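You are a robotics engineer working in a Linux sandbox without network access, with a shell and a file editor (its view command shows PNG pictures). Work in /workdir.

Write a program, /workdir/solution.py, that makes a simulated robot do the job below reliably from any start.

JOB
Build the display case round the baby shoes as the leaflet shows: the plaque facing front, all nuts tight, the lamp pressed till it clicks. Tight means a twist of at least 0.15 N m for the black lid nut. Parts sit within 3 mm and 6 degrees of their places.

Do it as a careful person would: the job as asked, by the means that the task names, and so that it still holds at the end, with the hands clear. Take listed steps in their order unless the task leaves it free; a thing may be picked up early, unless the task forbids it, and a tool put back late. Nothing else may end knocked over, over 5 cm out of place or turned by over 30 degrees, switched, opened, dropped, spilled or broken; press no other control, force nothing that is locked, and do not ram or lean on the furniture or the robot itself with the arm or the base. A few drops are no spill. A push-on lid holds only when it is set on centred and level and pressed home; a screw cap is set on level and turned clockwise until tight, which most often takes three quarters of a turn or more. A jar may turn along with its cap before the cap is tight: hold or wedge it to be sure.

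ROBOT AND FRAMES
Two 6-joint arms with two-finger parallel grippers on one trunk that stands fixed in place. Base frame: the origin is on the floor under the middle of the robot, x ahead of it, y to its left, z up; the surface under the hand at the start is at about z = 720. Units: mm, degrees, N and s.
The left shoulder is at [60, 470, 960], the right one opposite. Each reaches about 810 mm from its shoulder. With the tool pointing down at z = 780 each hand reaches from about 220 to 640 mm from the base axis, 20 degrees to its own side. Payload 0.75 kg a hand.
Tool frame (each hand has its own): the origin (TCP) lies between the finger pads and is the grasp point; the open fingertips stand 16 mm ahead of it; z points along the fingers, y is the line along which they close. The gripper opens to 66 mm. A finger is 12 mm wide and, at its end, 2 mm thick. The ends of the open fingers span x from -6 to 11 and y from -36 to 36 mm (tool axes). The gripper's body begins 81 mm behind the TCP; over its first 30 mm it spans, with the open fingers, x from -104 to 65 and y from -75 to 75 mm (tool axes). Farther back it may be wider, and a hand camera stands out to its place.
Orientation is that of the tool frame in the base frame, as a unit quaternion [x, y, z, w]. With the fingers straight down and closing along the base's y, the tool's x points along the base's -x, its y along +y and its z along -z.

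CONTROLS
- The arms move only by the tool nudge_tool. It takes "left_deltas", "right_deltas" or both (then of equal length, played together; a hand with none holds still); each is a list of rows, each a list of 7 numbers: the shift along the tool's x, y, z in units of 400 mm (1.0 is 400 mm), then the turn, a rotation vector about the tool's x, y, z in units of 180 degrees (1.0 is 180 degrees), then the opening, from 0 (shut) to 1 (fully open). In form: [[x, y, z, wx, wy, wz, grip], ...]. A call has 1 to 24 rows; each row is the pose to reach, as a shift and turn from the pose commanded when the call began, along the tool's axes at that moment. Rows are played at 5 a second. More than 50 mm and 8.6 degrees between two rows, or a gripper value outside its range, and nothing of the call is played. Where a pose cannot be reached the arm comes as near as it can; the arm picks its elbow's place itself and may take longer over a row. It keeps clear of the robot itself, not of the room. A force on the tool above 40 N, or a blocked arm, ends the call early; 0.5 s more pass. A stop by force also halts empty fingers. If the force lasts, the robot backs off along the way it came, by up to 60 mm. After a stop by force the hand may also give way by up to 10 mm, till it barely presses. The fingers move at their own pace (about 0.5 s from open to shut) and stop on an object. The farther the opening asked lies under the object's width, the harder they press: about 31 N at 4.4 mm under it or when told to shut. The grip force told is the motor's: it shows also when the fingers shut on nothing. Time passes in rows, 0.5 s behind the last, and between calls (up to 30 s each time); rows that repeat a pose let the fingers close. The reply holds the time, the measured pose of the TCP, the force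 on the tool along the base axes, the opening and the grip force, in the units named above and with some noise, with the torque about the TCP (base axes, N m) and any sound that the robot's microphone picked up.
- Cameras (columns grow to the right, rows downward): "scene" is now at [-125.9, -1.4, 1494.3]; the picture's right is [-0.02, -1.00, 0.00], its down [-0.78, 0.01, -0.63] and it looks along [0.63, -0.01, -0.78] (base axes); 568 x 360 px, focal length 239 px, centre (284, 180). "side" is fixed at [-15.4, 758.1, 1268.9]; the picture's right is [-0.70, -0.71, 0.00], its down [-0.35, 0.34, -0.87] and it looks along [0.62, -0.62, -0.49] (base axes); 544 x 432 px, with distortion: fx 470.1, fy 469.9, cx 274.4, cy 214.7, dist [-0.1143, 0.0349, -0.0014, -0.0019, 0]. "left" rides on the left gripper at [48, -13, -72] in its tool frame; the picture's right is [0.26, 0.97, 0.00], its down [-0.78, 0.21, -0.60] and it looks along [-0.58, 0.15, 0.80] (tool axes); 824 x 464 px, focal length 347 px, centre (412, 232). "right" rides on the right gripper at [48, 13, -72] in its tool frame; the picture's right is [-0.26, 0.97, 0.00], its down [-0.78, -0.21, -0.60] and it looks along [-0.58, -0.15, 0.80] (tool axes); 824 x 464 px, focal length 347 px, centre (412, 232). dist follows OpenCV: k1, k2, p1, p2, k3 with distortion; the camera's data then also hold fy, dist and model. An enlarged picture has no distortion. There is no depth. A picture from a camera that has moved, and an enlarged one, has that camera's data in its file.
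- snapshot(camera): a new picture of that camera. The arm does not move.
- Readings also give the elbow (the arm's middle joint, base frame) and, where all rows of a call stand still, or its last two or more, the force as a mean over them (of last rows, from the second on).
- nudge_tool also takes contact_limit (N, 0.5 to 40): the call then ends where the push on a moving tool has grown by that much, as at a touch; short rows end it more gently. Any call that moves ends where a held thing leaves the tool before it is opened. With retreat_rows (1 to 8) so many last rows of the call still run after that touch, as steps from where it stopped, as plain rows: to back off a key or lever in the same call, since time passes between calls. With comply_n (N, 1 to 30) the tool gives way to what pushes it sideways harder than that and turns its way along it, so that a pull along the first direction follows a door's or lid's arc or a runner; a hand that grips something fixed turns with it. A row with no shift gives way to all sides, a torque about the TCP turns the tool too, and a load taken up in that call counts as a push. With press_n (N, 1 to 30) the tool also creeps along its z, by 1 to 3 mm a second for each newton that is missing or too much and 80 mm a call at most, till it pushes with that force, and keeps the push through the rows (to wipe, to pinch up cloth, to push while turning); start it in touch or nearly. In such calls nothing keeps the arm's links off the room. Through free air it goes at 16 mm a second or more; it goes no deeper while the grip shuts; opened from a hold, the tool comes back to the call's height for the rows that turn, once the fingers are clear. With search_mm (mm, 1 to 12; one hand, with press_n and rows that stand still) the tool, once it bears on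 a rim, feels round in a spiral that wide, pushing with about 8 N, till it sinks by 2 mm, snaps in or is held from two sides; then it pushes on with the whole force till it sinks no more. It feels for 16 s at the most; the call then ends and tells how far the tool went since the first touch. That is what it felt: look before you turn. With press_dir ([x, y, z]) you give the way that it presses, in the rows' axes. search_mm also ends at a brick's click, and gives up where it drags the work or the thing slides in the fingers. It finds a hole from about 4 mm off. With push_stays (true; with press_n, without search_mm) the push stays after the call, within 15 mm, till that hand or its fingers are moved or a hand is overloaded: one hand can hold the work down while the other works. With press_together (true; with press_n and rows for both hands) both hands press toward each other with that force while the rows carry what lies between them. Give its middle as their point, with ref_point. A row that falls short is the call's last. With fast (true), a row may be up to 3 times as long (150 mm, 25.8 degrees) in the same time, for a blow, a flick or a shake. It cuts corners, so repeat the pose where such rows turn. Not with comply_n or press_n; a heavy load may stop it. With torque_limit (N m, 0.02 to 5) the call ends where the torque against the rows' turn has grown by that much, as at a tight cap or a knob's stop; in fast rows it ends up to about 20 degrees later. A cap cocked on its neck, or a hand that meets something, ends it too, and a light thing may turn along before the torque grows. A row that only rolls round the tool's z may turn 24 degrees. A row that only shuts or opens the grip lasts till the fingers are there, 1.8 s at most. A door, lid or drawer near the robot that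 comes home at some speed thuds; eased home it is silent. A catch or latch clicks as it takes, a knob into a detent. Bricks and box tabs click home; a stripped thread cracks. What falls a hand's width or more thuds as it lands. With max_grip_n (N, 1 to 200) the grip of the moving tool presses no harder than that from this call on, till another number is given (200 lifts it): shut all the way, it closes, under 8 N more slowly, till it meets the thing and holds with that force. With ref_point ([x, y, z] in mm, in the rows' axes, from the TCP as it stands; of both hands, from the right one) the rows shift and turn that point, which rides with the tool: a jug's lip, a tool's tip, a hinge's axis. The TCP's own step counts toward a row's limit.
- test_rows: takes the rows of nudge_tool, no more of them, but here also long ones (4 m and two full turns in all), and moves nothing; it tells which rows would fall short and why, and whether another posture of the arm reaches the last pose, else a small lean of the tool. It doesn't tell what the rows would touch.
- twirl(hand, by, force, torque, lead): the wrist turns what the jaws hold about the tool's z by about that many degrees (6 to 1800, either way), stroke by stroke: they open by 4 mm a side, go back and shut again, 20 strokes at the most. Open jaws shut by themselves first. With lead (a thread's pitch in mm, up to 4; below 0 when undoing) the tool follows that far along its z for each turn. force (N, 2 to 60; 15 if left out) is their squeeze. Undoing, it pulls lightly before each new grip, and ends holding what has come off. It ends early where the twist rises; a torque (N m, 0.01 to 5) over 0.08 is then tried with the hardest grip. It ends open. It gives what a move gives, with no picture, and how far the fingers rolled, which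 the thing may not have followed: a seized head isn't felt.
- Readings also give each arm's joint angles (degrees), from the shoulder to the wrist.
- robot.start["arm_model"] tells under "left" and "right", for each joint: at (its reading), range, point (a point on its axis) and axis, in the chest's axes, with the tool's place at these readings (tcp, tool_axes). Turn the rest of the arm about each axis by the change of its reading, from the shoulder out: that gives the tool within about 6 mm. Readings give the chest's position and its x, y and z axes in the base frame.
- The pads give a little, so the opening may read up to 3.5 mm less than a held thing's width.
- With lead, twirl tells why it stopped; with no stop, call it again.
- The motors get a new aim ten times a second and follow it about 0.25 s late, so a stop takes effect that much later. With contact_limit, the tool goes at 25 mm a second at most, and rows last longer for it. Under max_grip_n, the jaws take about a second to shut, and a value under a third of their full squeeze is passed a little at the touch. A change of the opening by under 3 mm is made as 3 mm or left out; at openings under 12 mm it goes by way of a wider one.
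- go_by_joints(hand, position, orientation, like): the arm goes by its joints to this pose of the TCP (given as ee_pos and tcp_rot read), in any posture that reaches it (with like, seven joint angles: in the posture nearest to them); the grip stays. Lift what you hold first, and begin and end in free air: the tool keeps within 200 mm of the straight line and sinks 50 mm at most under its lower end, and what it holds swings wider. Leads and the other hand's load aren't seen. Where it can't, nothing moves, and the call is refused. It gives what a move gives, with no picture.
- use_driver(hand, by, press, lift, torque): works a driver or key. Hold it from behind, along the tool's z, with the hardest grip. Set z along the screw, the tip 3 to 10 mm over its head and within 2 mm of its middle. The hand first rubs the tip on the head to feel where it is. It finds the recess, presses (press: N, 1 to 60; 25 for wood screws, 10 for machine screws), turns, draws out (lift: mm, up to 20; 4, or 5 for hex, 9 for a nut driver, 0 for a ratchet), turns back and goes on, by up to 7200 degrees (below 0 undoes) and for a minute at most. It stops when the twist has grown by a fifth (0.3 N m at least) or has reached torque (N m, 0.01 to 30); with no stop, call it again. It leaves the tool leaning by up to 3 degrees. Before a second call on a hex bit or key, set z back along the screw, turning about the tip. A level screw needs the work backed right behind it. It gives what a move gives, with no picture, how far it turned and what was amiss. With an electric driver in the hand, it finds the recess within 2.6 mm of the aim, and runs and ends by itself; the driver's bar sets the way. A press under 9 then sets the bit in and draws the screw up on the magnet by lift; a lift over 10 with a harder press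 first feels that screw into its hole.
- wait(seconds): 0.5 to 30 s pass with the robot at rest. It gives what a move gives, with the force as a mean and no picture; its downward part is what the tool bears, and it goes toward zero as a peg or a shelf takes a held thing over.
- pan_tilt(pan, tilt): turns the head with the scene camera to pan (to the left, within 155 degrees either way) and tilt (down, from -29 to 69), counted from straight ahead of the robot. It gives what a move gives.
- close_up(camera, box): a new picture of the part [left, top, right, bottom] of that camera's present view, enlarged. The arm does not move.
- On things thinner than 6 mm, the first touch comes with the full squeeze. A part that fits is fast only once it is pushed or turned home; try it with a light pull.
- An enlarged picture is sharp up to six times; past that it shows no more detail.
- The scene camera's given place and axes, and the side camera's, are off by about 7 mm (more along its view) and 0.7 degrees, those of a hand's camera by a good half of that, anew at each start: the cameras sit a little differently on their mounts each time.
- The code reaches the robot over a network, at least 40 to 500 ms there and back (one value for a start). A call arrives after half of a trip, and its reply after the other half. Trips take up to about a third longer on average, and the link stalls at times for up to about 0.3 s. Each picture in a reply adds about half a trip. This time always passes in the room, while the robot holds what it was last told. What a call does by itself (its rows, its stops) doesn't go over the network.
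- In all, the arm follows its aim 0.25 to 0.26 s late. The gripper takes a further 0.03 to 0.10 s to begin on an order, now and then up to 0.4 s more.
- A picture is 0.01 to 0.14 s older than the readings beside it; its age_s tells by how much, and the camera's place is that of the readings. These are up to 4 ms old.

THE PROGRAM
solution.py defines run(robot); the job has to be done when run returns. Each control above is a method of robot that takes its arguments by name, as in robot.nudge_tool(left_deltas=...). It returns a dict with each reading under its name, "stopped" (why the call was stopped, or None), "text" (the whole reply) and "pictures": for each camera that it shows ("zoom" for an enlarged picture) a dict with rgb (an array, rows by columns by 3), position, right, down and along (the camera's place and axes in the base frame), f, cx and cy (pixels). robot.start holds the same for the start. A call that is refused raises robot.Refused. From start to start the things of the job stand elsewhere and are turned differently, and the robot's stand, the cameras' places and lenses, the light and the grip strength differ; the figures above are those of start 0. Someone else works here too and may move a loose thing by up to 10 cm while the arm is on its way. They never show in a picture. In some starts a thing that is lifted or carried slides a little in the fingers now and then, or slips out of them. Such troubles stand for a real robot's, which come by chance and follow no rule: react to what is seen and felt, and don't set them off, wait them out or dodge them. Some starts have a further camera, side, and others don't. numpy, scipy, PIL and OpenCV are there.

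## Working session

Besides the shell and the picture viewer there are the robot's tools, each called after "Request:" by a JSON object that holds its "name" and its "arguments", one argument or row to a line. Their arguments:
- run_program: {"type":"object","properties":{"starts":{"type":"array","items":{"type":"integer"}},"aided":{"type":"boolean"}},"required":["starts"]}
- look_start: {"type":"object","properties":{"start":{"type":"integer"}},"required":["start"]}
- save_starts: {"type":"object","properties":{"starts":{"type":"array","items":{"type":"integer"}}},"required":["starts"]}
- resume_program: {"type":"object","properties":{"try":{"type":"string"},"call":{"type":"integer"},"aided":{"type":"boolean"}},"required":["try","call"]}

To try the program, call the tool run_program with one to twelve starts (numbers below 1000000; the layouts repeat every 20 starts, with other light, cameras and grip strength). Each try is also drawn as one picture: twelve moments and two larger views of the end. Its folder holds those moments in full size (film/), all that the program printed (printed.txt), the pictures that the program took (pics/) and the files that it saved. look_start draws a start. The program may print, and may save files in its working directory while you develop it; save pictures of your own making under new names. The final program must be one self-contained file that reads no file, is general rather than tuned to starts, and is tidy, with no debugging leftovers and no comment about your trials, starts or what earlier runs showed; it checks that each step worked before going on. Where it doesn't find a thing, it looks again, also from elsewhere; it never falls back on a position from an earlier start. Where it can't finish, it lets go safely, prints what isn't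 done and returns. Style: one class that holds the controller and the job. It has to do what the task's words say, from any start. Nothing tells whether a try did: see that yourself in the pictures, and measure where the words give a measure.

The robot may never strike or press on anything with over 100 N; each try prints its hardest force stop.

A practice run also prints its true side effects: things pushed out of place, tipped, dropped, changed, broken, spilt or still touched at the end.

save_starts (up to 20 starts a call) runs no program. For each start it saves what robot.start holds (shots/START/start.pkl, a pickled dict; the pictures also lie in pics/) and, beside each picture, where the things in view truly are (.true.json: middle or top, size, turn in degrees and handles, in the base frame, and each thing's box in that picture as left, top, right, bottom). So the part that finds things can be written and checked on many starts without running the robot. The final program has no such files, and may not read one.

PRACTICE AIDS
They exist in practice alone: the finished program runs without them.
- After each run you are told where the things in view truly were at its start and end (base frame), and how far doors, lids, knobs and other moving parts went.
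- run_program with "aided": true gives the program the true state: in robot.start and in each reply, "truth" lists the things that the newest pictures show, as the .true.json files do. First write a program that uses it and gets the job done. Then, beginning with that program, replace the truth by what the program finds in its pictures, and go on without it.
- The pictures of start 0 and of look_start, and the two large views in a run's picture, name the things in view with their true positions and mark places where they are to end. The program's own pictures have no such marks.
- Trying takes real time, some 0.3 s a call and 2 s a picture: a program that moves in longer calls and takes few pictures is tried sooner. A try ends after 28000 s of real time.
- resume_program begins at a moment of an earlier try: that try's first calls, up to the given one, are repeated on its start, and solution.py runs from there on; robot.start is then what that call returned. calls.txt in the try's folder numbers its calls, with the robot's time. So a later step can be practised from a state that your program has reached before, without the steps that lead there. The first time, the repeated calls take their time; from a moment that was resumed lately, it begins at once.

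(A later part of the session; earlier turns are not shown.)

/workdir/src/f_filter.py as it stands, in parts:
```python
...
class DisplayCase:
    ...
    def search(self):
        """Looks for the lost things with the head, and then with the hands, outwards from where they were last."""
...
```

```bash
cd /workdir && cat > /tmp/t.py <<'EOF'
import re,sys,glob,numpy as np
for d in sorted(glob.glob('/workdir/runs/020_start*'))+sorted(glob.glob('/workdir/runs/017_start2[012]*')):
    out=[];cur=None;g=[]
    for l in open(d+'/log.txt'):
        if 'TURN' in l:
            m=re.search(r'TURN (\w)\w+ tilt (\S+) rows (\d+)',l); cur=[]; out.append((m[1]+'%d'%float(m[2]),cur))
        elif 'closed off' in l: g.append(float(l.split()[-1]))
        elif ' stroke ' in l:
            m=re.search(r'stroke (\S+) (\S+) z .* gap (\S+) (\[.*?\]) (\[.*?\]) (.*)',l)
            if m[6]=='None' and float(m[2])<1300: cur.append(eval(m[5])[2])
    print(d[-3:],'grip %.0f'%np.median(g),' '.join(f"{n}:{min(c):.2f}..{max(c):.2f}" for n,c in out if len(c)>3))
EOF
python3 /tmp/t.py; awk -F'[][ ]' '$2>=2000 && $2<=2055' runs/020_start238/log.txt | grep -vE "see .* (base|post)" | cut -c1-190 | tail -14
```

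```text
221 grip 26 r0:0.02..0.11 l-15:0.09..0.14 r0:0.04..0.12 r0:0.05..0.12
225 grip 33 r0:0.07..0.13 l0:0.07..0.13 r0:0.04..0.12 l0:0.06..0.15
227 grip 23 l0:0.04..0.10 r0:0.04..0.11 l0:0.03..0.10
229 grip 30 r0:0.07..0.12 l0:0.05..0.11 r0:0.06..0.15 l0:0.05..0.15
237 grip 24 r0:0.06..0.15 l0:0.00..0.13 r0:0.05..0.12 l0:0.01..0.12
238 grip 30 r-25:0.05..0.10 r-20:0.03..0.19 l0:0.06..0.10 l0:0.13..0.34 r0:0.02..0.11
240 grip 26 r-40:0.01..0.11 l-5:0.07..0.12 r-10:0.06..0.11 l0:0.03..0.11
243 grip 33 r-10:0.08..0.13 l-10:0.06..0.11 r0:0.07..0.14 l0:0.07..0.15
201 grip 33 r0:0.05..0.12 r-15:0.04..0.13 r0:0.06..0.12
203 grip 26 r-10:0.05..0.16 l-5:0.08..0.11 r0:0.07..0.12 l0:0.05..0.12
205 grip 33 r0:0.10..0.15 l0:0.08..0.12 r0:0.06..0.14 l0:0.05..0.11
207 grip 33 r0:0.05..0.13 l0:0.03..0.11 l0:0.06..0.11 l0:0.03..0.11
212 grip 33 r-35:0.03..0.10 l0:0.01..0.11 r0:0.05..0.14 l0:0.02..0.08
213 grip 31 r0:0.04..0.10 l-5:0.07..0.13 r0:0.07..0.13 l0:0.07..0.13
218 grip 25 r-30:0.05..0.08 r0:0.02..0.11 l0:0.04..0.14
220 grip 33 r-40:-0.02..0.08 l-5:0.05..0.11 r-10:0.05..0.12 l0:0.04..0.14
[2017 t2800]      see left nut ok m0.62 n83 [ 0.5  0.   0.6  0.9 -0.2  1.6] sd [0.1 0.1 0.2 0.6 0.5 0.9]
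[2019 t2807]   stroke 149.74 1198.4 z [ 0.3  0.   1.   0.  -0.  -0. ] gap 20.1 [10.8, -7.9, -0.6] [0.02, 0.27, 0.08] None
[2022 t2813]      see left nut ok m0.60 n82 [ 0.7  0.1  0.4  1.  -0.4  1.7] sd [0.1 0.1 0.2 0.5 0.5 0.9]
[2024 t2820]   stroke 149.69 1348.14 z [ 0.3 -0.   0.6  0.  -0.  -0. ] gap 20.1 [0.1, -0.8, -5.2] [-0.05, -0.2, 0.06] None
[2027 t2826]      see left nut ok m0.59 n84 [ 0.5  0.1  0.   0.1  0.2 -1.6] sd [0.1 0.1 0.2 0.6 0.5 0.9]
[2029 t2832]    CALL nudge_tool {'torque_limit': 0.27} stopped stopped in row 9 (left hand): the torque grew by the amount asked; the commanded pose is now the measured one stopped in row 9 
[2029 t2832]   stroke 54.9 1497.83 z [ 0.2 -0.   0.2  0.   0.  -0. ] gap 20.1 [1.3, -0.9, 0.5] [-0.02, 0.06, -0.09] stopped in row 9 (left hand): the torque grew by the amount asked; the com
[2034 t2838]      see left nut ok m0.66 n78 [ 0.6  0.3 -0.4  0.6  0.2 -0.8] sd [0.1 0.2 0.5 0.7 0.6 1. ]
[2036 t2840]      see left nut ok m0.65 n84 [ 0.1  0.1 -0.4  0.6  0.2 -0.8] sd [0.1 0.2 0.4 0.6 0.6 0.9]
[2040 t2851]    CALL nudge_tool {'torque_limit': 0.27} stopped stopped in row 17 (left hand): the held thing left the tool; the commanded pose is now the measured one stopped in row 17 (left
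[2040 t2851]   stroke 122.71 1552.72 z [0.3 0.  0.2 0.  0.  0. ] gap 0.0 [1.6, -0.7, 0.4] [0.01, 0.04, -0.03] stopped in row 17 (left hand): the held thing left the tool; the commanded pose 
[2045 t2859]      see left nut NO m0.14 n76 [ 2.4  0.5 -2.1 -0.5 -0.2 -0.1] sd [0.2 0.3 0.8 0.8 0.8 1. ]
[2047 t2860]      see left nut NO m0.16 n80 [-0.3  4.1 -3.6 -0.1 -1.  -0.1] sd [0.2 0.3 0.7 0.7 0.8 1. ]
[2052 t2866] SETBACK the fingers do not get round the nut
```

```bash
cd /workdir && awk -F'[][ ]' '$2>=100 && $2<=114' runs/020_start221/log.txt | cut -c1-260; grep -n -B14 -A22 "slipped" runs/020_start243/log.txt | cut -c1-220; sed -n 105,114p runs/020_start221/calls.txt
```

```text
[102 t192]      see scene base ok m0.77 n215 [ 0.6 -0.1 -0.8  0.   0.  -0.1] sd [0.2 0.1 0.3 0.1 0.1 0. ]
[102 t192]      see scene shoe ok m0.79 n51 [ 0.3  1.1 -0.7  0.9 -0.2  0.1] sd [0.4 0.9 1.5 0.5 0.5 0.3]
[103 t192]      see right base ok m0.88 n100 [-0.3 -0.2 -0.4 -0.2  0.  -0. ] sd [0.1 0.3 0.1 0.1 0.1 0.1]
[103 t192]      see right shoe ok m0.70 n106 [ 0.1  0.1 -0.3 -0.1 -0.1 -0.2] sd [0.2 0.1 0.2 0.2 0.2 0.1]
[103 t192] released [ 0.5 -0.1 -0.1 -0.4 -0.6 -0.1]
[103 t192] PLAN plaque [-36. -71.  -8.] right tilt -15.0 hold [-10.    0.   22.5] cost 0.63  
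[105 t198]      see right base ok m0.50 n19 [-0.1  0.9  1.5  0.2  0.   0. ] sd [1.6 0.9 0.8 0.2 0.2 0.2]
[105 t198]      see right plaque ok m0.77 n64 [ 0.8  0.2 -1.7  0.   0.3 -0.4] sd [0.3 0.1 0.8 0.2 0.5 0.2]
[107 t200]      see right plaque ok m0.76 n64 [ 0.1  0.1 -1.8 -0.3  0.1 -0.1] sd [0.2 0.1 0.7 0.2 0.5 0.2]
[110 t205]   closed off [-0.7 -0.4 -1.   0.3 -0.1 -0.2] gap 2.9 force 25.7
[112 t207]      see right plaque ok m0.87 n36 [-0.   0.4 -2.7 -0.6  1.6 -0. ] sd [0.3 0.1 0.9 0.2 0.6 0.3]
[113 t210]    CALL nudge_tool {} stopped stopped in row 7 (right hand): the held thing left the tool; the commanded pose is now the measured one stopped in row 7 (right hand): the held thing left the tool; the commanded pose is now the measured one
[113 t210] SETBACK the plaque slipped out of the fingers
422-[386 t474]      see left post ok m0.93 n111 [-0.7  1.3 -0.8  0.   0.  -0.2] sd [0.4 0.7 0.4 0.2 0.1 0.3]
423-[386 t474]      see left green panel ok m0.89 n110 [ 0.  -0.2 -0.3 -0.  -0.   0.2] sd [1.  0.8 0.6 0.4 0.3 0.7]
424-[387 t474]      see scene base NO m0.46 n43 [ 0.9 -1.9  0.3  0.  -0.  -0.1] sd [0.6 0.2 1.  0.1 0.1 0.1]
425-[387 t474]      see scene green panel ok m0.86 n20 [-0.  -0.2 -0.   0.2  0.  -0.1] sd [1.  1.3 1.5 0.3 0.3 0.3]
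426-[388 t474]      see right base ok m0.72 n57 [ 0.1 -0.7  0.   0.   0.2 -0. ] sd [0.1 0.2 0.2 0.1 0.1 0.1]
427-[388 t474]      see right post ok m0.77 n119 [ 1.2  0.4 -1.6 -0.3  0.2 -0.1] sd [0.2 0.3 0.4 0.2 0.1 0.2]
428-[388 t474]      see right post ok m0.87 n14 [-0.2  0.1 -0.  -0.  -0.  -0. ] sd [0.6 0.7 1.  0.3 0.3 0.3]
429-[388 t474]      see right green panel ok m0.76 n60 [ 0.1  0.6 -2.  -0.3 -0.5 -0.1] sd [1.  0.3 1.  0.2 0.9 0.1]
430-[388 t474] released [-0.1  0.6  0.2  0.1 -0.2 -0.2]
431-[388 t474] PLAN short pane [  0. 105.   0.] right tilt -30.0 hold [-45.    0.   59.5] cost 5.06 pass 
432-[391 t484]      see right short pane ok m0.56 n52 [ 1.2 -0.1 -0.4  0.2  0.1  0.1] sd [0.5 0.1 1.1 0.1 0.4 0.2]
433-[393 t485]      see right short pane ok m0.71 n69 [ 0.4  0.1  0.3  0.2 -0.7  0.2] sd [0.3 0.1 1.  0.1 0.3 0.1]
434-[396 t489]   closed off [ 0.3  0.5 -0.6 -0.3 -0.1  0.1] gap 3.0 force 32.7
435-[397 t492]    CALL nudge_tool {} stopped stopped in row 5 (right hand): the held thing left the tool; the commanded pose is now the measured one stopped in row 5 (right hand): the held thing left the tool; the comman
436:[397 t492] SETBACK the short pane slipped out of the fingers
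437-[407 t497]      see scene base ok m0.72 n63 [ 0.8 -1.2 -0.4  0.  -0.   0.2] sd [0.5 0.1 0.8 0.1 0.1 0.1]
438-[407 t497] found short pane [  65.  -272.   -21.8] scene 0.62 63.91
439-[407 t497] PLAN short pane [  0. 105.   0.] right tilt 30.0 hold [-30.    0.   59.5] cost 5.33 pass 
440-[409 t507]      see right base ok m0.65 n26 [ 0.3  0.1 -0.6  0.   0.1  0. ] sd [0.4 0.9 0.6 0.2 0.2 0.1]
441-[409 t507]      see right post ok m0.68 n123 [ 2.   1.2  0.9 -0.1 -0.  -0.2] sd [0.2 1.2 0.4 0.3 0.2 0.3]
442-[409 t507]      see right post ok m0.57 n78 [-1.2  0.1 -1.   0.4  0.  -0.1] sd [2.1 0.3 0.5 0.3 0.3 0.4]
443-[409 t507]      see right post ok m0.67 n104 [-2.4 -0.3 -1.5  0.1 -0.  -0. ] sd [2.  0.5 0.4 0.2 0.3 0.3]
444-[409 t507]      see right short pane NO m0.52 n77 [-1.3 -0.6 -0.8  0.6  0.2  0.4] sd [0.9 0.1 0.7 0.1 0.3 0.1]
445-[409 t507] SETBACK the short pane is not where it was
446-[418 t512]      see scene base ok m0.74 n65 [ 0.6 -0.7 -0.5  0.  -0.  -0. ] sd [0.5 0.1 0.7 0.1 0.1 0.1]
447-[420 t519]      see right base ok m0.62 n13 [ 0.2  0.3 -0.1  0.1 -0.  -0. ] sd [1.5 0.6 1.  0.2 0.2 0.2]
448-[420 t519]      see right post NO m0.58 n7 [ 0.9  0.2  0.2 -0.  -0.1  0.1] sd [0.4 1.  1.3 0.4 0.4 0.4]
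449-[422 t524]      see right base ok m0.61 n48 [-0.7  0.1 -0.7  0.1  0.   0. ] sd [0.3 0.6 0.7 0.2 0.1 0.1]
450-[422 t524]      see right post ok m0.79 n81 [ 0.5  0.  -0.1  0.1 -0.2 -0.1] sd [0.3 1.  1.  0.3 0.2 0.3]
451-[422 t524]      see right post ok m0.81 n50 [ 0.4 -0.2 -0.2  0.  -0.  -0. ] sd [0.9 1.  1.1 0.4 0.3 0.4]
452-[424 t528]      see right base ok m0.51 n74 [ 1.8 -0.2  1.1  0.  -0.2 -0.3] sd [0.1 0.1 0.3 0.1 0.1 0.1]
453-[424 t528]      see right post ok m0.88 n136 [ 0.7 -0.9 -1.7  0.1 -0.6  0. ] sd [0.1 0.3 0.4 0.2 0.1 0.2]
454-[424 t528]      see right post ok m0.45 n33 [ 0.  -0.1  0.1  0.2 -0.  -0.4] sd [1.3 0.1 1.1 0.3 0.3 0.3]
455-[424 t528]      see right post ok m0.86 n130 [ 0.7  0.1  0.1 -0.1  0.1  0. ] sd [0.5 0.3 0.5 0.2 0.2 0.3]
456-[426 t530]      see right base ok m0.53 n53 [-0.5 -1.3 -1.8 -0.2 -0.1 -0. ] sd [0.4 0.2 0.5 0.1 0.1 0.1]
457-[426 t530]      see right post ok m0.86 n127 [ 0.   0.5  0.8  0.1 -0.1 -0.2] sd [0.4 0.3 0.6 0.1 0.2 0.2]
458-[426 t530]      see right post ok m0.78 n77 [ 0.8 -0.4 -0.8 -0.2  0.1  0.1] sd [1.  0.3 1.  0.2 0.3 0.3]
105 198.2 s snapshot
106 200.2 s nudge_tool
107 200.6 s snapshot
108 202.3 s nudge_tool
109 203.6 s nudge_tool
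110 205.1 s nudge_tool
111 206.9 s nudge_tool
112 207.3 s snapshot
113 210.3 s nudge_tool
114 212.0 s nudge_tool
```

```bash
cd /workdir && wc -l src/* && ls dev runs | head -150
```

```text
  144 src/a_geom.py
  202 src/b_edges.py
   77 src/c_arm.py
   82 src/d_views.py
  157 src/e_parts.py
  331 src/f_filter.py
  169 src/g_motion.py
  183 src/h_plan.py
  429 src/i_skills.py
    4 src/z_run.txt
 1778 total
dev:
ck.py
ctl.py
fake.py
hops.py
log.py
mv.py
ovw.py
r1.py
r2.py
r3.py
replay.py
sheet.py
showfit.py
stiff.py
strokes.py
sub.py
test_plan.py
test_survey.py
test_survey2.py
thr.py

runs:
001_start0
003_start0
004_start17
005_start11
005_start15
005_start17
005_start6
006_start17
007_start17
008_start11
008_start17
009_start17
010_start100
010_start101
010_start102
010_start103
010_start107
010_start109
010_start110
010_start112
010_start113
010_start114
010_start116
010_start119
011_start125
011_start133
011_start137
011_start138
012_start0
013_start0
014_start145
014_start150
014_start154
014_start158
015_start165
015_start170
015_start174
015_start178
016_start0
017_start201
017_start203
017_start205
017_start207
017_start212
017_start213
017_start218
017_start220
018_start218
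019_start220
020_start221
020_start225
020_start227
020_start229
020_start237
020_start238
020_start240
020_start243
```

```bash
cd /workdir && cat src/a_geom.py src/c_arm.py src/d_views.py
```

```text
"""Builds the display case round the baby shoes.

Every part, arm joint and camera is a node of one tree of frames. A Kalman filter corrects these frames
whenever a thing's edge model is fitted to a picture, and the last millimetres are found by touch.
"""
import functools
import itertools
from types import SimpleNamespace as Record

import cv2
import numpy as np
from scipy.spatial import ConvexHull
from scipy.spatial.transform import Rotation

X, Y, Z = np.eye(3)
DEG = np.pi / 180


# ---------------------------------------------------------------- frames

def frame(position=(0, 0, 0), turn=None):
    """A 4x4 pose from a position and a rotation matrix or rotation vector."""
    pose = np.eye(4)
    pose[:3, 3] = position
    if turn is not None:
        turn = np.asarray(turn, float)
        pose[:3, :3] = turn if turn.ndim == 2 else cv2.Rodrigues(turn)[0]
    return pose


def shift(x=0.0, y=0.0, z=0.0):
    return frame((x, y, z))


def spin(axis, degrees):
    return frame(turn=np.asarray(axis) * degrees * DEG)


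def inverse(pose):
    back = pose[:3, :3].T
    return frame(-back @ pose[:3, 3], back)


def apply(pose, points):
    return np.asarray(points, float) @ pose[:3, :3].T + pose[:3, 3]


def nudged(pose, step):
    """The pose shifted by step[:3] (mm) and turned by step[3:] (degrees) in its own axes."""
    return pose @ frame(step[:3], np.asarray(step[3:]) * DEG)


def step_between(a, b):
    """The step with which nudged() leads from pose a to pose b."""
    change = inverse(a) @ b
    return np.r_[change[:3, 3], Rotation.from_matrix(change[:3, :3]).as_rotvec() / DEG]


def carried_over(pose):
    """The matrix that turns a small step of this pose into the same motion of the frame it is given in."""
    (x, y, z), turn = pose[:3, 3] * DEG, pose[:3, :3]
    rates = np.zeros((6, 6))
    rates[:3, :3] = rates[3:, 3:] = turn
    rates[:3, 3:] = np.array([[0, -z, y], [z, 0, -x], [-y, x, 0]]) @ turn
    return rates


def unit(vector):
    vector = np.asarray(vector, float)
    return vector / np.maximum(np.linalg.norm(vector, axis=-1, keepdims=True), 1e-9)


def angle_between(a, b):
    return np.arccos(np.clip(unit(a) @ unit(b), -1, 1)) / DEG


def yaw_of(pose):
    return np.arctan2(pose[1, 0] - pose[0, 1], pose[0, 0] + pose[1, 1]) / DEG


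def node(parent, pose, **more):
    """A frame in the tree: pose is given in the parent's frame, and a joint may turn the frame on from there."""
    return Record(parent=parent, pose=pose, turn=np.eye(4), slot=None, **more)


def where(item):
    return np.eye(4) if item is None else where(item.parent) @ item.pose @ item.turn


def chain(item):
    """The nodes from the root to this one, each with its pose before its joint."""
    if item is None:
        return []
    above = chain(item.parent)
    return above + [(item, above[-1][1] @ item.parent.turn @ item.pose if above else item.pose)]


# ---------------------------------------------------------------- solids

NOTHING = np.zeros((0, 8, 3))


def wedge(foot, head):
    """The eight corners of a solid between two level rectangles, each given as (x, x, y, y, z)."""
    return np.array([[[x, y, level[4]] for level in (foot, head) for y in level[2:4] for x in level[:2]]], float)


def block(size, x=0.0, y=0.0, low=0.0):
    """A box that stands on the height low."""
    plan = (x - size[0] / 2, x + size[0] / 2, y - size[1] / 2, y + size[1] / 2)
    return wedge(plan + (low,), plan + (low + size[2],))


def face_normals(solids):
    faces = np.array([[0, 2, 6, 4], [0, 1, 5, 4], [0, 1, 3, 2], [1, 3, 7, 5], [2, 3, 7, 6], [4, 5, 7, 6]])
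    corners = solids[:, faces]
    return unit(np.cross(corners[:, :, 2] - corners[:, :, 0], corners[:, :, 3] - corners[:, :, 1]))


def clearance(some, others, most=15.0):
    """The least gap between two sets of solids (below 0 where they overlap), or most if it is wider."""
    apart = np.maximum(some.min(1)[:, None] - others.max(1), others.min(1) - some.max(1)[:, None]).max(2)
    first, second = np.nonzero(apart < most)
    if len(first) == 0:
        return most
    a, b = face_normals(some)[first], face_normals(others)[second]
    skew = unit(np.cross(a[:, :, None], b[:, None, :3]).reshape(len(a), -1, 3))
    axes = np.concatenate([a, b, skew], 1).transpose(0, 2, 1)
    along_a, along_b = some[first] @ axes, others[second] @ axes
    gaps = np.maximum(along_a.min(1) - along_b.max(1), along_b.min(1) - along_a.max(1))
    return min(most, np.where(np.linalg.norm(axes, axis=1) > 0.5, gaps, -np.inf).max(1).min())


def hidden(points, solids):
    """Which points the solids hide from an eye at the origin."""
    if len(solids) == 0 or len(points) == 0:
        return np.zeros(len(points), bool)
    normals = face_normals(solids)
    extents = solids @ normals.transpose(0, 2, 1)
    along = (points - 0.8 * unit(points)) @ normals.reshape(-1, 3).T
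    along = np.where(np.abs(along) < 1e-9, 1e-9, along).reshape(len(points), -1, 6)
    first, second = extents.min(1) / along, extents.max(1) / along
    enter, leave = np.minimum(first, second).max(2), np.maximum(first, second).min(2)
    return np.any((enter < leave) & (enter < 1) & (enter > 0), 1)


# ---------------------------------------------------------------- arm and gripper

UPPER_ARM, FOREARM, WRIST_TO_TCP, REACH = np.array([60.0, 0.0, 300.0]), 300.0, 199.7, 594.0
LINKS = [shift(), shift(), frame(UPPER_ARM), shift(z=200), shift(z=FOREARM - 200), shift(z=70), shift(z=WRIST_TO_TCP - 70)]
JOINT_AXES = [Z, Y, Y, Z, Y, Z]
JOINT_RANGES = np.array([[-170, 170], [-100, 67], [25, 155], [-165, 165], [12, 121], [-168, 168]])
# How far each joint's seat, and last the tool's, may lie from its drawing (mm and degrees).
SEAT_ERRORS = np.array([[12, 12, 6, 0.4, 0.4, 2.5], [1, 1, 1, 0.2, 1.2, 0.2], [0.6, 0.6, 1, 0.2, 1.2, 0.2],
                        [0.7, 0.7, 0.7, 0.2, 0.3, 3.0], [0.7, 0.7, 0.7, 0.2, 2.5, 0.2], [0.7, 0.7, 0.5, 0.2, 0.2, 3.5],
                        [0.6, 0.6, 0.6, 0.3, 0.3, 0.3]])
# What is left of the tool's error beyond these, and changes from one posture to the next.
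POSTURE_ERROR = np.array([0.7, 0.7, 0.7, 0.2, 0.2, 0.2])
# How far friction lets each joint trail its aim (degrees).
FRICTION_BAND = np.array([0.24, 0.65, 0.42, 0.13, 0.08, 0.24])
# How firmly each joint's motor holds its aim (N m a degree).
STIFFNESS = np.array([1.2, 4.1, 3.9, 1.0, 2.4, 0.25])
DOWN, OPEN, STROKE_ROWS = spin(Y, 180), 66.0, 20
PAD = np.array([3.5, 0.0, 11.0])
HAND_BODY = np.vstack([wedge((-33, 33, -76, 76, -112), (-33, 33, -76, 76, -80)),
                       wedge((-106, 0, -26, 26, -172), (-106, 0, -26, 26, -100)),
                       wedge((-35, 35, -32, 32, -235), (-35, 35, -32, 32, -112))])


def forward(shoulder, joints):
    """The tool's pose, as the arm reads it, at these joint angles (degrees)."""
    pose = frame(shoulder)
    for link, axis, angle in zip(LINKS, JOINT_AXES, joints):
        pose = pose @ link @ spin(axis, angle)
    return pose @ LINKS[6]


def wrist_of(pose):
    return pose[..., :3, 3] - pose[..., :3, 2] * WRIST_TO_TCP


def backward(shoulder, pose):
    """The joint angles, elbow up, for one tool pose or many; beyond reach the arm is stretched towards it."""
    x, y, z = (wrist_of(pose) - shoulder).T
    upper, crank = np.linalg.norm(UPPER_ARM), np.arctan2(UPPER_ARM[0], UPPER_ARM[2])
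    bend = np.arccos(np.clip((x * x + y * y + z * z - upper ** 2 - FOREARM ** 2) / (2 * upper * FOREARM), -1, 1))
    heading = np.arctan2(y, x)
    lean = np.arctan2(np.hypot(x, y), z) - np.arctan2(FOREARM * np.sin(bend), upper + FOREARM * np.cos(bend))
    forearm = Rotation.from_euler('ZY', np.array([heading, lean + bend]).T).as_matrix()
    rest = np.swapaxes(forearm, -1, -2) @ pose[..., :3, :3]
    return np.array([heading, lean - crank, bend + crank, np.arctan2(rest[..., 1, 2], rest[..., 0, 2]),
                     np.arccos(np.clip(rest[..., 2, 2], -1, 1)), np.arctan2(rest[..., 2, 1], -rest[..., 2, 0])]).T / DEG


def sag(joints):
    """How far the arm's weight bends each joint (degrees)."""
    upper, fore, twist, wrist = np.array([joints[1] + 11.3, joints[1] + joints[2], joints[3], joints[4]]) * DEG
    hand = np.sin(fore) * np.cos(wrist) + np.cos(fore) * np.sin(wrist) * np.cos(twist)
    beyond_elbow = np.sin(fore) + 0.3 * hand
    return np.array([0, 0.65 * (np.sin(upper) + beyond_elbow), 0.63 * beyond_elbow, 0, 0.23 * hand, 0])


def hand_solids(gap, side):
    """The gripper at this opening, in the tool's frame; side is where its camera sits along y."""
    inner, middle = gap / 2, 13 * side
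    finger = np.vstack([wedge((-21.5, 21.5, inner + 3, inner + 25, -40), (-2.5, 10, inner, inner + 2, 16.3)),
                        wedge((-24, 24, inner + 4, inner + 25, -80), (-29, 29, inner + 3, inner + 25.5, -40))])
    camera = wedge((33, 69, middle - 13, middle + 13, -98), (43, 69, middle - 13, middle + 13, -67))
    return np.vstack([finger, finger * [1, -1, 1], camera, HAND_BODY])


def finger_edges(gap):
    """The fingers' outline as the hand's camera sees it."""
    rows = []
    for side in (1, -1):
        corners = np.array([[7.5, 0.04, 16.1], [-1.04, -0.11, 16.1], [9.1, 0.32, 16.1], [20.43, 24.84, -40], [-20.88, 5.37, -40]])
        near, far, outer, outer_root, far_root = (corners + [0, gap / 2, 0]) * [1, side, 1]
        for start, end, first, last, facing in ((outer, outer_root, 0.03, 0.7, side), (far, far_root, 0.03, 0.9, -side),
                                                (near, far, 0.1, 0.9, -side)):
            rows.append(edges([start + (end - start) * first], [start + (end - start) * last], facing * Y, facing * Y, DARK, ALWAYS, DARK))
    return np.vstack(rows)


# ---------------------------------------------------------------- pictures

def as_view(picture):
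    left, _, right = np.linalg.svd(np.array([picture['right'], picture['down'], picture['along']], float).T)
    return Record(image=picture['rgb'], f=picture['f'], centre=np.array([picture['cx'], picture['cy']]) - 0.5,
                  pose=frame(picture['position'], left @ right))


def pixels_of(view, points):
    return project(view, apply(inverse(view.pose), points))


def mosaic(whole, tiles):
    """One finer picture, made from a camera's whole view and enlarged parts of it."""
    def lens(view):
        return np.array([[view.f, 0, view.centre[0]], [0, view.f, view.centre[1]], [0, 0, 1]]) @ view.pose[:3, :3].T

    zoom = tiles[0].f / whole.f
    fine = Record(f=tiles[0].f, centre=(whole.centre + 0.5) * zoom - 0.5, pose=whole.pose)
    size = tuple(int(side * zoom) for side in whole.image.shape[1::-1])
    coarse = cv2.warpPerspective(whole.image, lens(fine) @ np.linalg.inv(lens(whole)), size, flags=cv2.INTER_CUBIC)
    fine.image = coarse.copy()
    for tile in tiles:
        warp = lens(fine) @ np.linalg.inv(lens(tile))
        part = cv2.warpPerspective(tile.image, warp, size, flags=cv2.INTER_CUBIC, borderMode=cv2.BORDER_REPLICATE)
        inside = cv2.warpPerspective(np.ones(tile.image.shape[:2], np.uint8), warp, size, flags=cv2.INTER_NEAREST) > 0
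        fine.image[inside] = np.clip(part[inside] * (coarse[inside].mean(0) / part[inside].mean(0)), 0, 255)
    return fine


def edge_map(view, scale):
    """The view shrunk by this scale, with the direction of each pixel's colour slope in place of its colour."""
    small = cv2.resize(view.image, None, fx=scale, fy=scale, interpolation=cv2.INTER_AREA)
    small = cv2.GaussianBlur(np.log(small.astype(np.float32) + 20), (0, 0), 0.8)
    slopes = np.dstack([cv2.Sobel(small, cv2.CV_32F, *order, scale=1 / 8) for order in ((1, 0), (0, 1))])
    slopes /= np.sqrt(np.sum(slopes ** 2, 2, keepdims=True) + 0.04 ** 2)
    return Record(image=slopes, f=view.f * scale, centre=(view.centre + 0.5) * scale - 0.5, pose=view.pose)


def likely_poses(view, model, grain, area, height, yaws, count, taken=NOTHING):
    """Upright poses at which the model's edges meet the picture's, best first.

    They lie within area (least and greatest x and y), but not where the solids taken stand.
    """
    low, high = np.array(area, float)
    distance = np.linalg.norm(np.r_[(low + high) / 2, height] - view.pose[:3, 3])
    slopes = edge_map(view, min(1.0, distance / view.f / grain * 1.5))
    to_camera, limit = inverse(view.pose), np.array(slopes.image.shape[1::-1]) - 1
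    cells = np.ceil((high - low) / (distance / 3)).astype(int)
    size = (high - low) / cells
    offsets = np.array(np.meshgrid(*[np.arange(-side / 2, side / 2, grain) for side in size], [0.0])).reshape(3, -1).T
    moves = (offsets @ to_camera[:3, :3].T).astype(np.float32)
    extent = np.ptp(model[:, :3], axis=0).max() * slopes.f / distance
    random, found = np.random.default_rng(0), []
    for cell in np.ndindex(*cells):
        middle, free = low + size * (np.array(cell) + 0.5), np.ones(len(moves), bool)
        for corner, sides in zip(taken[:, 0, :2], taken[:, 1:3, :2] - taken[:, :1, :2]):
            shares = (middle + offsets[:, :2] - corner) @ np.linalg.pinv(sides)
            free &= np.any((shares < 0) | (shares > 1), 1)
        for yaw in yaws:
            pose = shift(*middle, height) @ spin(Z, yaw)
            samples = visible_samples(slopes, model, to_camera @ pose, NOTHING, max(extent / 20, 1.5), whole=True)
            tones = np.where(samples.tones.any(1, keepdims=True), unit(samples.tones), BRIGHT)
            wanted = (samples.normals[:, :, None] * tones[:, None]).reshape(-1, 6).astype(np.float32)
            points = apply(to_camera @ pose, samples.points).astype(np.float32)
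            chosen, order = np.flatnonzero(free), random.permutation(len(points))
            for some, keep in ((order[:14], len(moves) // 25 + 1), (order, 10 * count)):
                pixels = np.clip(np.rint(project(slopes, points[some] + moves[chosen, None])), 0, limit).astype(int)
                answer = np.einsum('ijk,jk->ij', slopes.image[pixels[..., 1], pixels[..., 0]], wanted[some])
                answer = np.where(samples.tones[some].any(1), answer, np.abs(answer) - 0.1)
                score = answer @ samples.weights[some] / max(samples.weights[some].sum(), 1e-6)
                best = np.argsort(-score)[:keep]
                chosen, score = chosen[best], score[best]
            found.append(np.c_[score, middle + offsets[chosen, :2], np.full(len(score), yaw)])
    found, poses = np.vstack(found), []
    while len(poses) < count and len(found):
        _, x, y, yaw = found[found[:, 0].argmax()]
        poses.append(shift(x, y, height) @ spin(Z, yaw))
        found = found[np.hypot(found[:, 1] - x, found[:, 2] - y) > 4 * grain]
    return poses
```

```bash
cd /workdir && cat src/e_parts.py
```

```text
# ---------------------------------------------------------------- the kit

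TABLE, MAT_HEIGHT, BASE_HEIGHT, MAT_SIZE = 720.0, 10.0, 22.0, np.array([291.0, 829.5])
RODS = [(70, -105), (70, 105), (-70, -105), (-70, 105)]
ROD_TOP, POST_TOP, LID_THICKNESS, RING_TOP = 92.0, 76.5, 5.0, 17.0
ROOF = POST_TOP + LID_THICKNESS
MIRROR = np.array([1, -1, 1])


def kind(name, model, solids, period, grain=2.5, stand=None, **more):
    """A kind of thing. Its frame lies in the middle of its foot, and it looks the same after a turn by period.

    It is searched for by its mark and known by its portrait, which includes the stand that it is delivered in;
    raised is its foot's height over the mat there, and faint the least contrast of its edges.
    A fit has to match better than sure to find it, and better than good to follow it.
    holds are the points where the pads may take it, turns the directions of the hand round it, width what they then span.
    feet are the points that have to find an opening, within play.
    """
    portrait, solids = model if stand is None else np.vstack([model, stand]), np.vstack(solids)
    usual = dict(portrait=portrait, mark=portrait, stand_solids=NOTHING, raised=0.0, faint=4.0, good=0.45, sure=0.58, clear=False,
                 pane=False, tumbles=False, turns=(0, 180), steepest=55, grasps=None, feet=[(0, 0, 0)], play=0.7)
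    return Record(name=name, model=model, solids=solids, period=period, grain=grain, height=solids[..., 2].max(initial=0),
                  **{**usual, **more})


def base_kind():
    """The base's frame lies in the middle of its top. Its hollows are kept by their middles, since parts come to cover them."""
    side = np.array([[0, -45.0], [17.1, -33.6], [24.1, -16.2], [27.05, 10.9], [20.1, 75.6], [15.6, 86.2], [0, 96.7]])
    sole = np.vstack([side, side[-2:0:-1] * [-1, 1]])
    hollows = {(x, 26): rim(sole + [x, 0], 0, DARK) for x in (32, -32)}
    hollows[28, -71], hollows[-36, -71] = rim(rectangle(25.6, 25.6, 28, -71), 0), rim(rectangle(5.2, 41.2, -36, -71), 0, BRIGHT)
    body = [prism(rectangle(170, 240), -BASE_HEIGHT, 0, REDDISH)[:8]]
    for x, y in RODS:
        hollows[x, y] = np.vstack([rim(rectangle(21.2, 21.2, x, y), 0), prism(circle(2.7, x, y), 5, 76)[48:]])
        body.append(prism(circle(3, x, y), 79, 90)[48:])
    solids = [block((170, 240, BASE_HEIGHT), low=-BASE_HEIGHT)] + [block((3.5, 3.5, ROD_TOP), x, y) for x, y in RODS]
    return kind('base', np.vstack(body + list(hollows.values())), solids, 360, 6.0, raised=BASE_HEIGHT, body=body, hollows=hollows)


def shoe_kind():
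    skin = np.array([[-64, 0, 10], [-62, 11, 12], [-51, 18.5, 13], [-23, 19.3, 9], [25.7, 23.8, 11], [41, 22.1, 12],
                     [53.5, 17.2, 13], [62.3, 8.8, 16], [65.1, 0, 16.5], [-63.1, 0, 45.5], [-59.7, 8.2, 45.2], [-50, 15, 39.4],
                     [-24.7, 15.8, 37.4], [-8.5, 14.3, 40.7], [39, 18.5, 23.6], [54.3, 10.8, 23.6]])
    collar = np.array([[-14.8, 0, 44.6], [-11.9, 10.1, 43.3], [-23.1, 12.8, 37.8], [-36.1, 13.2, 35.4], [-49.1, 11.2, 40.5],
                       [-56.9, 6, 44.4], [-59.5, 0, 45]])
    badge = np.array([[-15.5, 19.1, 12.9], [9, 21.6, 13.6], [14.3, 20.7, 25.6], [16.8, 15.1, 33.1], [-7, 14.7, 41.2],
                      [-14.1, 19.7, 20.5], [-15.5, 19.1, 12.9]])
    outward = unit([0, 1, 0.3])
    model = [rounded(np.vstack([skin, skin[skin[:, 1] > 0] * MIRROR]), BRIGHT),
             border(np.vstack([collar, (collar * MIRROR)[-2::-1]]), Z, DARK),
             border(badge[::-1], outward, DARK), border(badge * MIRROR, outward * MIRROR, DARK)]
    solids = [block((128, 45, 23)), wedge((-64, 40, -21, 21, 23), (-63, -5, -14, 14, 45))]
    return kind('shoe', np.vstack(model), solids, 360, 4.0, holds=[(x, 0, 14) for x in (0, -15, 15, -30, 30, -42, 42)], width=43.0, good=0.35,
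                feet=[(60, 0, 0), (-60, 0, 0)], play=1.5)


def post_kind():
    quarter = np.array([(10, 2.75), (10, 10), (2.75, 10), (2.75, 5.8), (-2.75, 5.8)])
    outline = np.vstack([quarter @ np.linalg.matrix_power([[0, 1], [-1, 0]], k) for k in range(4)])
    model = [prism(outline, 0, 81, weight=2.5)[:20], rim(circle(3.6, sides=12), 81, BRIGHT, 2.5), prism(rectangle(20, 20), 0, 81)[4:]]
    for out in (X, Y, -X, -Y):
        for across in (2.75, -2.75):
            ends = 10 * out + across * np.cross(Z, out) + np.outer([0, 81], Z)
            model.append(border(ends[::int(np.sign(across))], out, DARK))
    return kind('post', np.vstack(model), [block((20, 20, 81))], 90, 2.0, holds=[(0, 0, 55), (0, 0, 70)],
                turns=range(0, 360, 45), width=20.0)


def pane_kind(name, length, tone=None):
    """A clear pane is searched for by its rack, the other one by its tone. Seen edge on, a pane shows its profile."""
    blocks, outline = [(x, y) for y in (-6, 6) for x in (-45, 45)], rectangle(length, 4)
    if tone is None:
        rack = np.vstack([prism(rectangle(13, 8, x, y), 0, 17, YELLOWISH)[:4] for x, y in blocks])
        model, profile = (prism(outline, 0, 75, ANY, shows, crease=ANY) for shows in (TINTED, ALWAYS))
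        looks = dict(grain=3.0, portrait=np.vstack([profile, rack]), mark=rack, faint=2.0, good=0.3, clear=True)
    else:
        model = profile = prism(outline, 0, 75, crease=ANY)
        looks = dict(grain=5.0, **dict.fromkeys(('mark', 'portrait'), prism(outline, 0, 75, tone, crease=ANY)))
    holds = [(x, 0, z) for z in (57, 66) for x in (0, -15, 15, -30, 30, -45, 45, -60, 60) if abs(x) < length / 2 - 15]
    return kind(name, model, [block((length, 4, 75))], 180, pane=True, profile=profile, holds=holds, width=4.0,
                stand_solids=np.vstack([block((13, 8, 17), x, y) for x, y in blocks]), **looks)


def lid_kind():
    ring = [prism(circle(23.9, sides=32), LID_THICKNESS, RING_TOP, BRIGHT, weight=2.0)[:32],
            rim(circle(19.4, sides=32), RING_TOP, BRIGHT, 2.0)]
    plate = [prism(rectangle(170, 240), 0, LID_THICKNESS, ANY, ALWAYS, crease=ANY)[:8]]
    holes = [patch(circle(4.2, x, y, 12), z, ANY) for x, y in RODS for z in (0, LID_THICKNESS)]
    return kind('lid', np.vstack(ring + plate + holes), [block((170, 240, LID_THICKNESS)), block((40, 40, RING_TOP))], 180, 2.0,
                faint=2.0, clear=True, good=0.3, raised=12.0, stand_solids=block((130, 150, 12), low=-12), mark=np.vstack(ring),
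                holds=[(0, 0, 12.5)], turns=range(0, 360, 15), width=47.8, steepest=35, feet=[(x, y, 0) for x, y in RODS], play=1.1)


BASE, SHOE, POST, LID = base_kind(), shoe_kind(), post_kind(), lid_kind()
MAT = kind('mat', patch(rectangle(*MAT_SIZE), 0, -YELLOWISH), [block((*MAT_SIZE, MAT_HEIGHT), low=-MAT_HEIGHT)], 180, good=0.3)
SHORT_PANE, LONG_PANE, PANEL = pane_kind('short pane', 127), pane_kind('long pane', 197), pane_kind('green panel', 197, GREENISH)
PLAQUE = kind('plaque', prism(rectangle(40, 4), 0, 32, YELLOWISH), [block((40, 4, 32))], 360, 2.0,
              stand=prism(rectangle(54, 24), 0, 8, YELLOWISH)[:8], stand_solids=block((54, 24, 8)),
              holds=[(x, 0, 21) for x in (0, -10, 10)], width=4.0)
CUBE = kind('cube', prism(rectangle(23.7, 23.7), 0, 23.9, REDDISH), [block((24, 24, 24))], 90, holds=[(0, 0, 17)],
            turns=range(0, 360, 90), width=24.0, tumbles=True)
NUT = kind('nut', np.vstack([prism(circle(10.87), 0, 11, DARK), rim(circle(3.2, sides=12), 11, BRIGHT)]), [block((19, 19, 11))], 0,
           holds=[(0, 0, 7.5)], turns=range(0, 360, 15), width=21.5, sure=0.72, tumbles=True)
LAMP = kind('lamp', np.vstack([prism(circle(19.2), 0, 21, BRIGHT), patch(circle(6, sides=12), 23.3, DARK, 2.0)]),
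            [block((34, 34, 23.3))], 0, 3.0, holds=[(0, 0, 17)], turns=range(0, 360, 15), width=38.2, sure=0.72, tumbles=True)
KIT = [(SHOE, 2), (PANEL, 1), (LID, 1), (POST, 4), (LONG_PANE, 1), (SHORT_PANE, 2), (PLAQUE, 1), (LAMP, 1), (NUT, 4), (CUBE, 1)]
TABLE_TOP = block((2000, 3000, 30), 1190, low=TABLE - 30)
TRUNK = np.vstack([block((364, 1200, 350), low=500)] + [block((150, 150, 500), 60, y, 500) for y in (470, -470)])
LEAFLET = wedge((205, 400, -240, 400, -30), (330, 400, -240, 400, 240))


def place(sort, x, y, z, yaw, *mouths, proud=0.0):
    """Where a part belongs in the base's frame; at the heights mouths over that seat it has to find an opening.

    It stands proud of the seat until it is screwed or pressed home; rest is what is left of that.
    """
    seats = np.array([shift(x, y, z) @ spin(Z, yaw + turn) for turn in range(0, 360, sort.period or 15)])
    return Record(kind=sort, seats=seats, mouths=mouths, depth=max(mouths, default=0), proud=proud, rest=proud, turned=0.0,
                  guides=[], thing=None, done=False)


def leaflet_steps():
    """The places to be filled, step by step; a place's guides are those whose parts form its opening."""
    posts = [place(POST, x, y, -5.2, 0, ROD_TOP + 3.2, 4.3) for x, y in RODS]
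    panes = [place(sort, x, y, 0, yaw, POST_TOP) for sort, x, y, yaw in
             ((PANEL, 70, 0, 90), (SHORT_PANE, 0, 105, 0), (SHORT_PANE, 0, -105, 0), (LONG_PANE, -70, 0, 90))]
    for pane in panes:
        pane.guides = sorted(posts, key=lambda post: np.linalg.norm(post.seats[0, :2, 3] - pane.seats[0, :2, 3]))[:2]
    lid, nuts = place(LID, 0, 0, POST_TOP, 0, ROD_TOP - POST_TOP), [place(NUT, x, y, ROOF, 0, ROD_TOP - ROOF, proud=4) for x, y in RODS]
    lamp = place(LAMP, 0, 0, ROOF, 0, RING_TOP - LID_THICKNESS, proud=3)
    lamp.guides = [lid]
    return [[place(SHOE, x, 26, -3, -90, 4) for x in (32, -32)],
            [place(PLAQUE, -36, -71, -8, -90, 8), place(CUBE, 28, -71, -8, 0, 8)],
            posts, panes, [lid], nuts, [lamp]]


def grasp_at(hold, turn, tilt):
    """The tool's pose with the pads on this point; a tilted hand holds a little higher, to keep its tips off the floor."""
    rise = 5.3 * np.cos(tilt * DEG) + 6.5 * np.sin(abs(tilt) * DEG) - 5.3
    return frame(np.asarray(hold) + rise * Z) @ spin(Z, turn) @ spin(Y, -tilt) @ DOWN @ frame(-PAD)


def grasps_of(sort):
    """The tool poses, in the thing's frame, at which the hand may take it, and what speaks against each."""
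    if sort.grasps is None:
        choices = list(itertools.product(np.array(sort.holds, float), sort.turns, range(-sort.steepest, sort.steepest + 1, 5)))
        costs = [(tilt / 28) ** 2 + max(tilt, 0) / 40 + np.sum((hold - sort.holds[0]) ** 2) / 700
                 + 2.0 * (sort is POST and turn % 90 > 0 or sort.pane and hold[2] > 60) for hold, turn, tilt in choices]
        sort.grasps = np.array([grasp_at(*choice) for choice in choices]), np.array(costs)
    return sort.grasps


def least_gap(sort):
    """The least opening that the fingers read with such a thing between them."""
    return max(sort.width * 0.75 - 3.5, 0.8)
```

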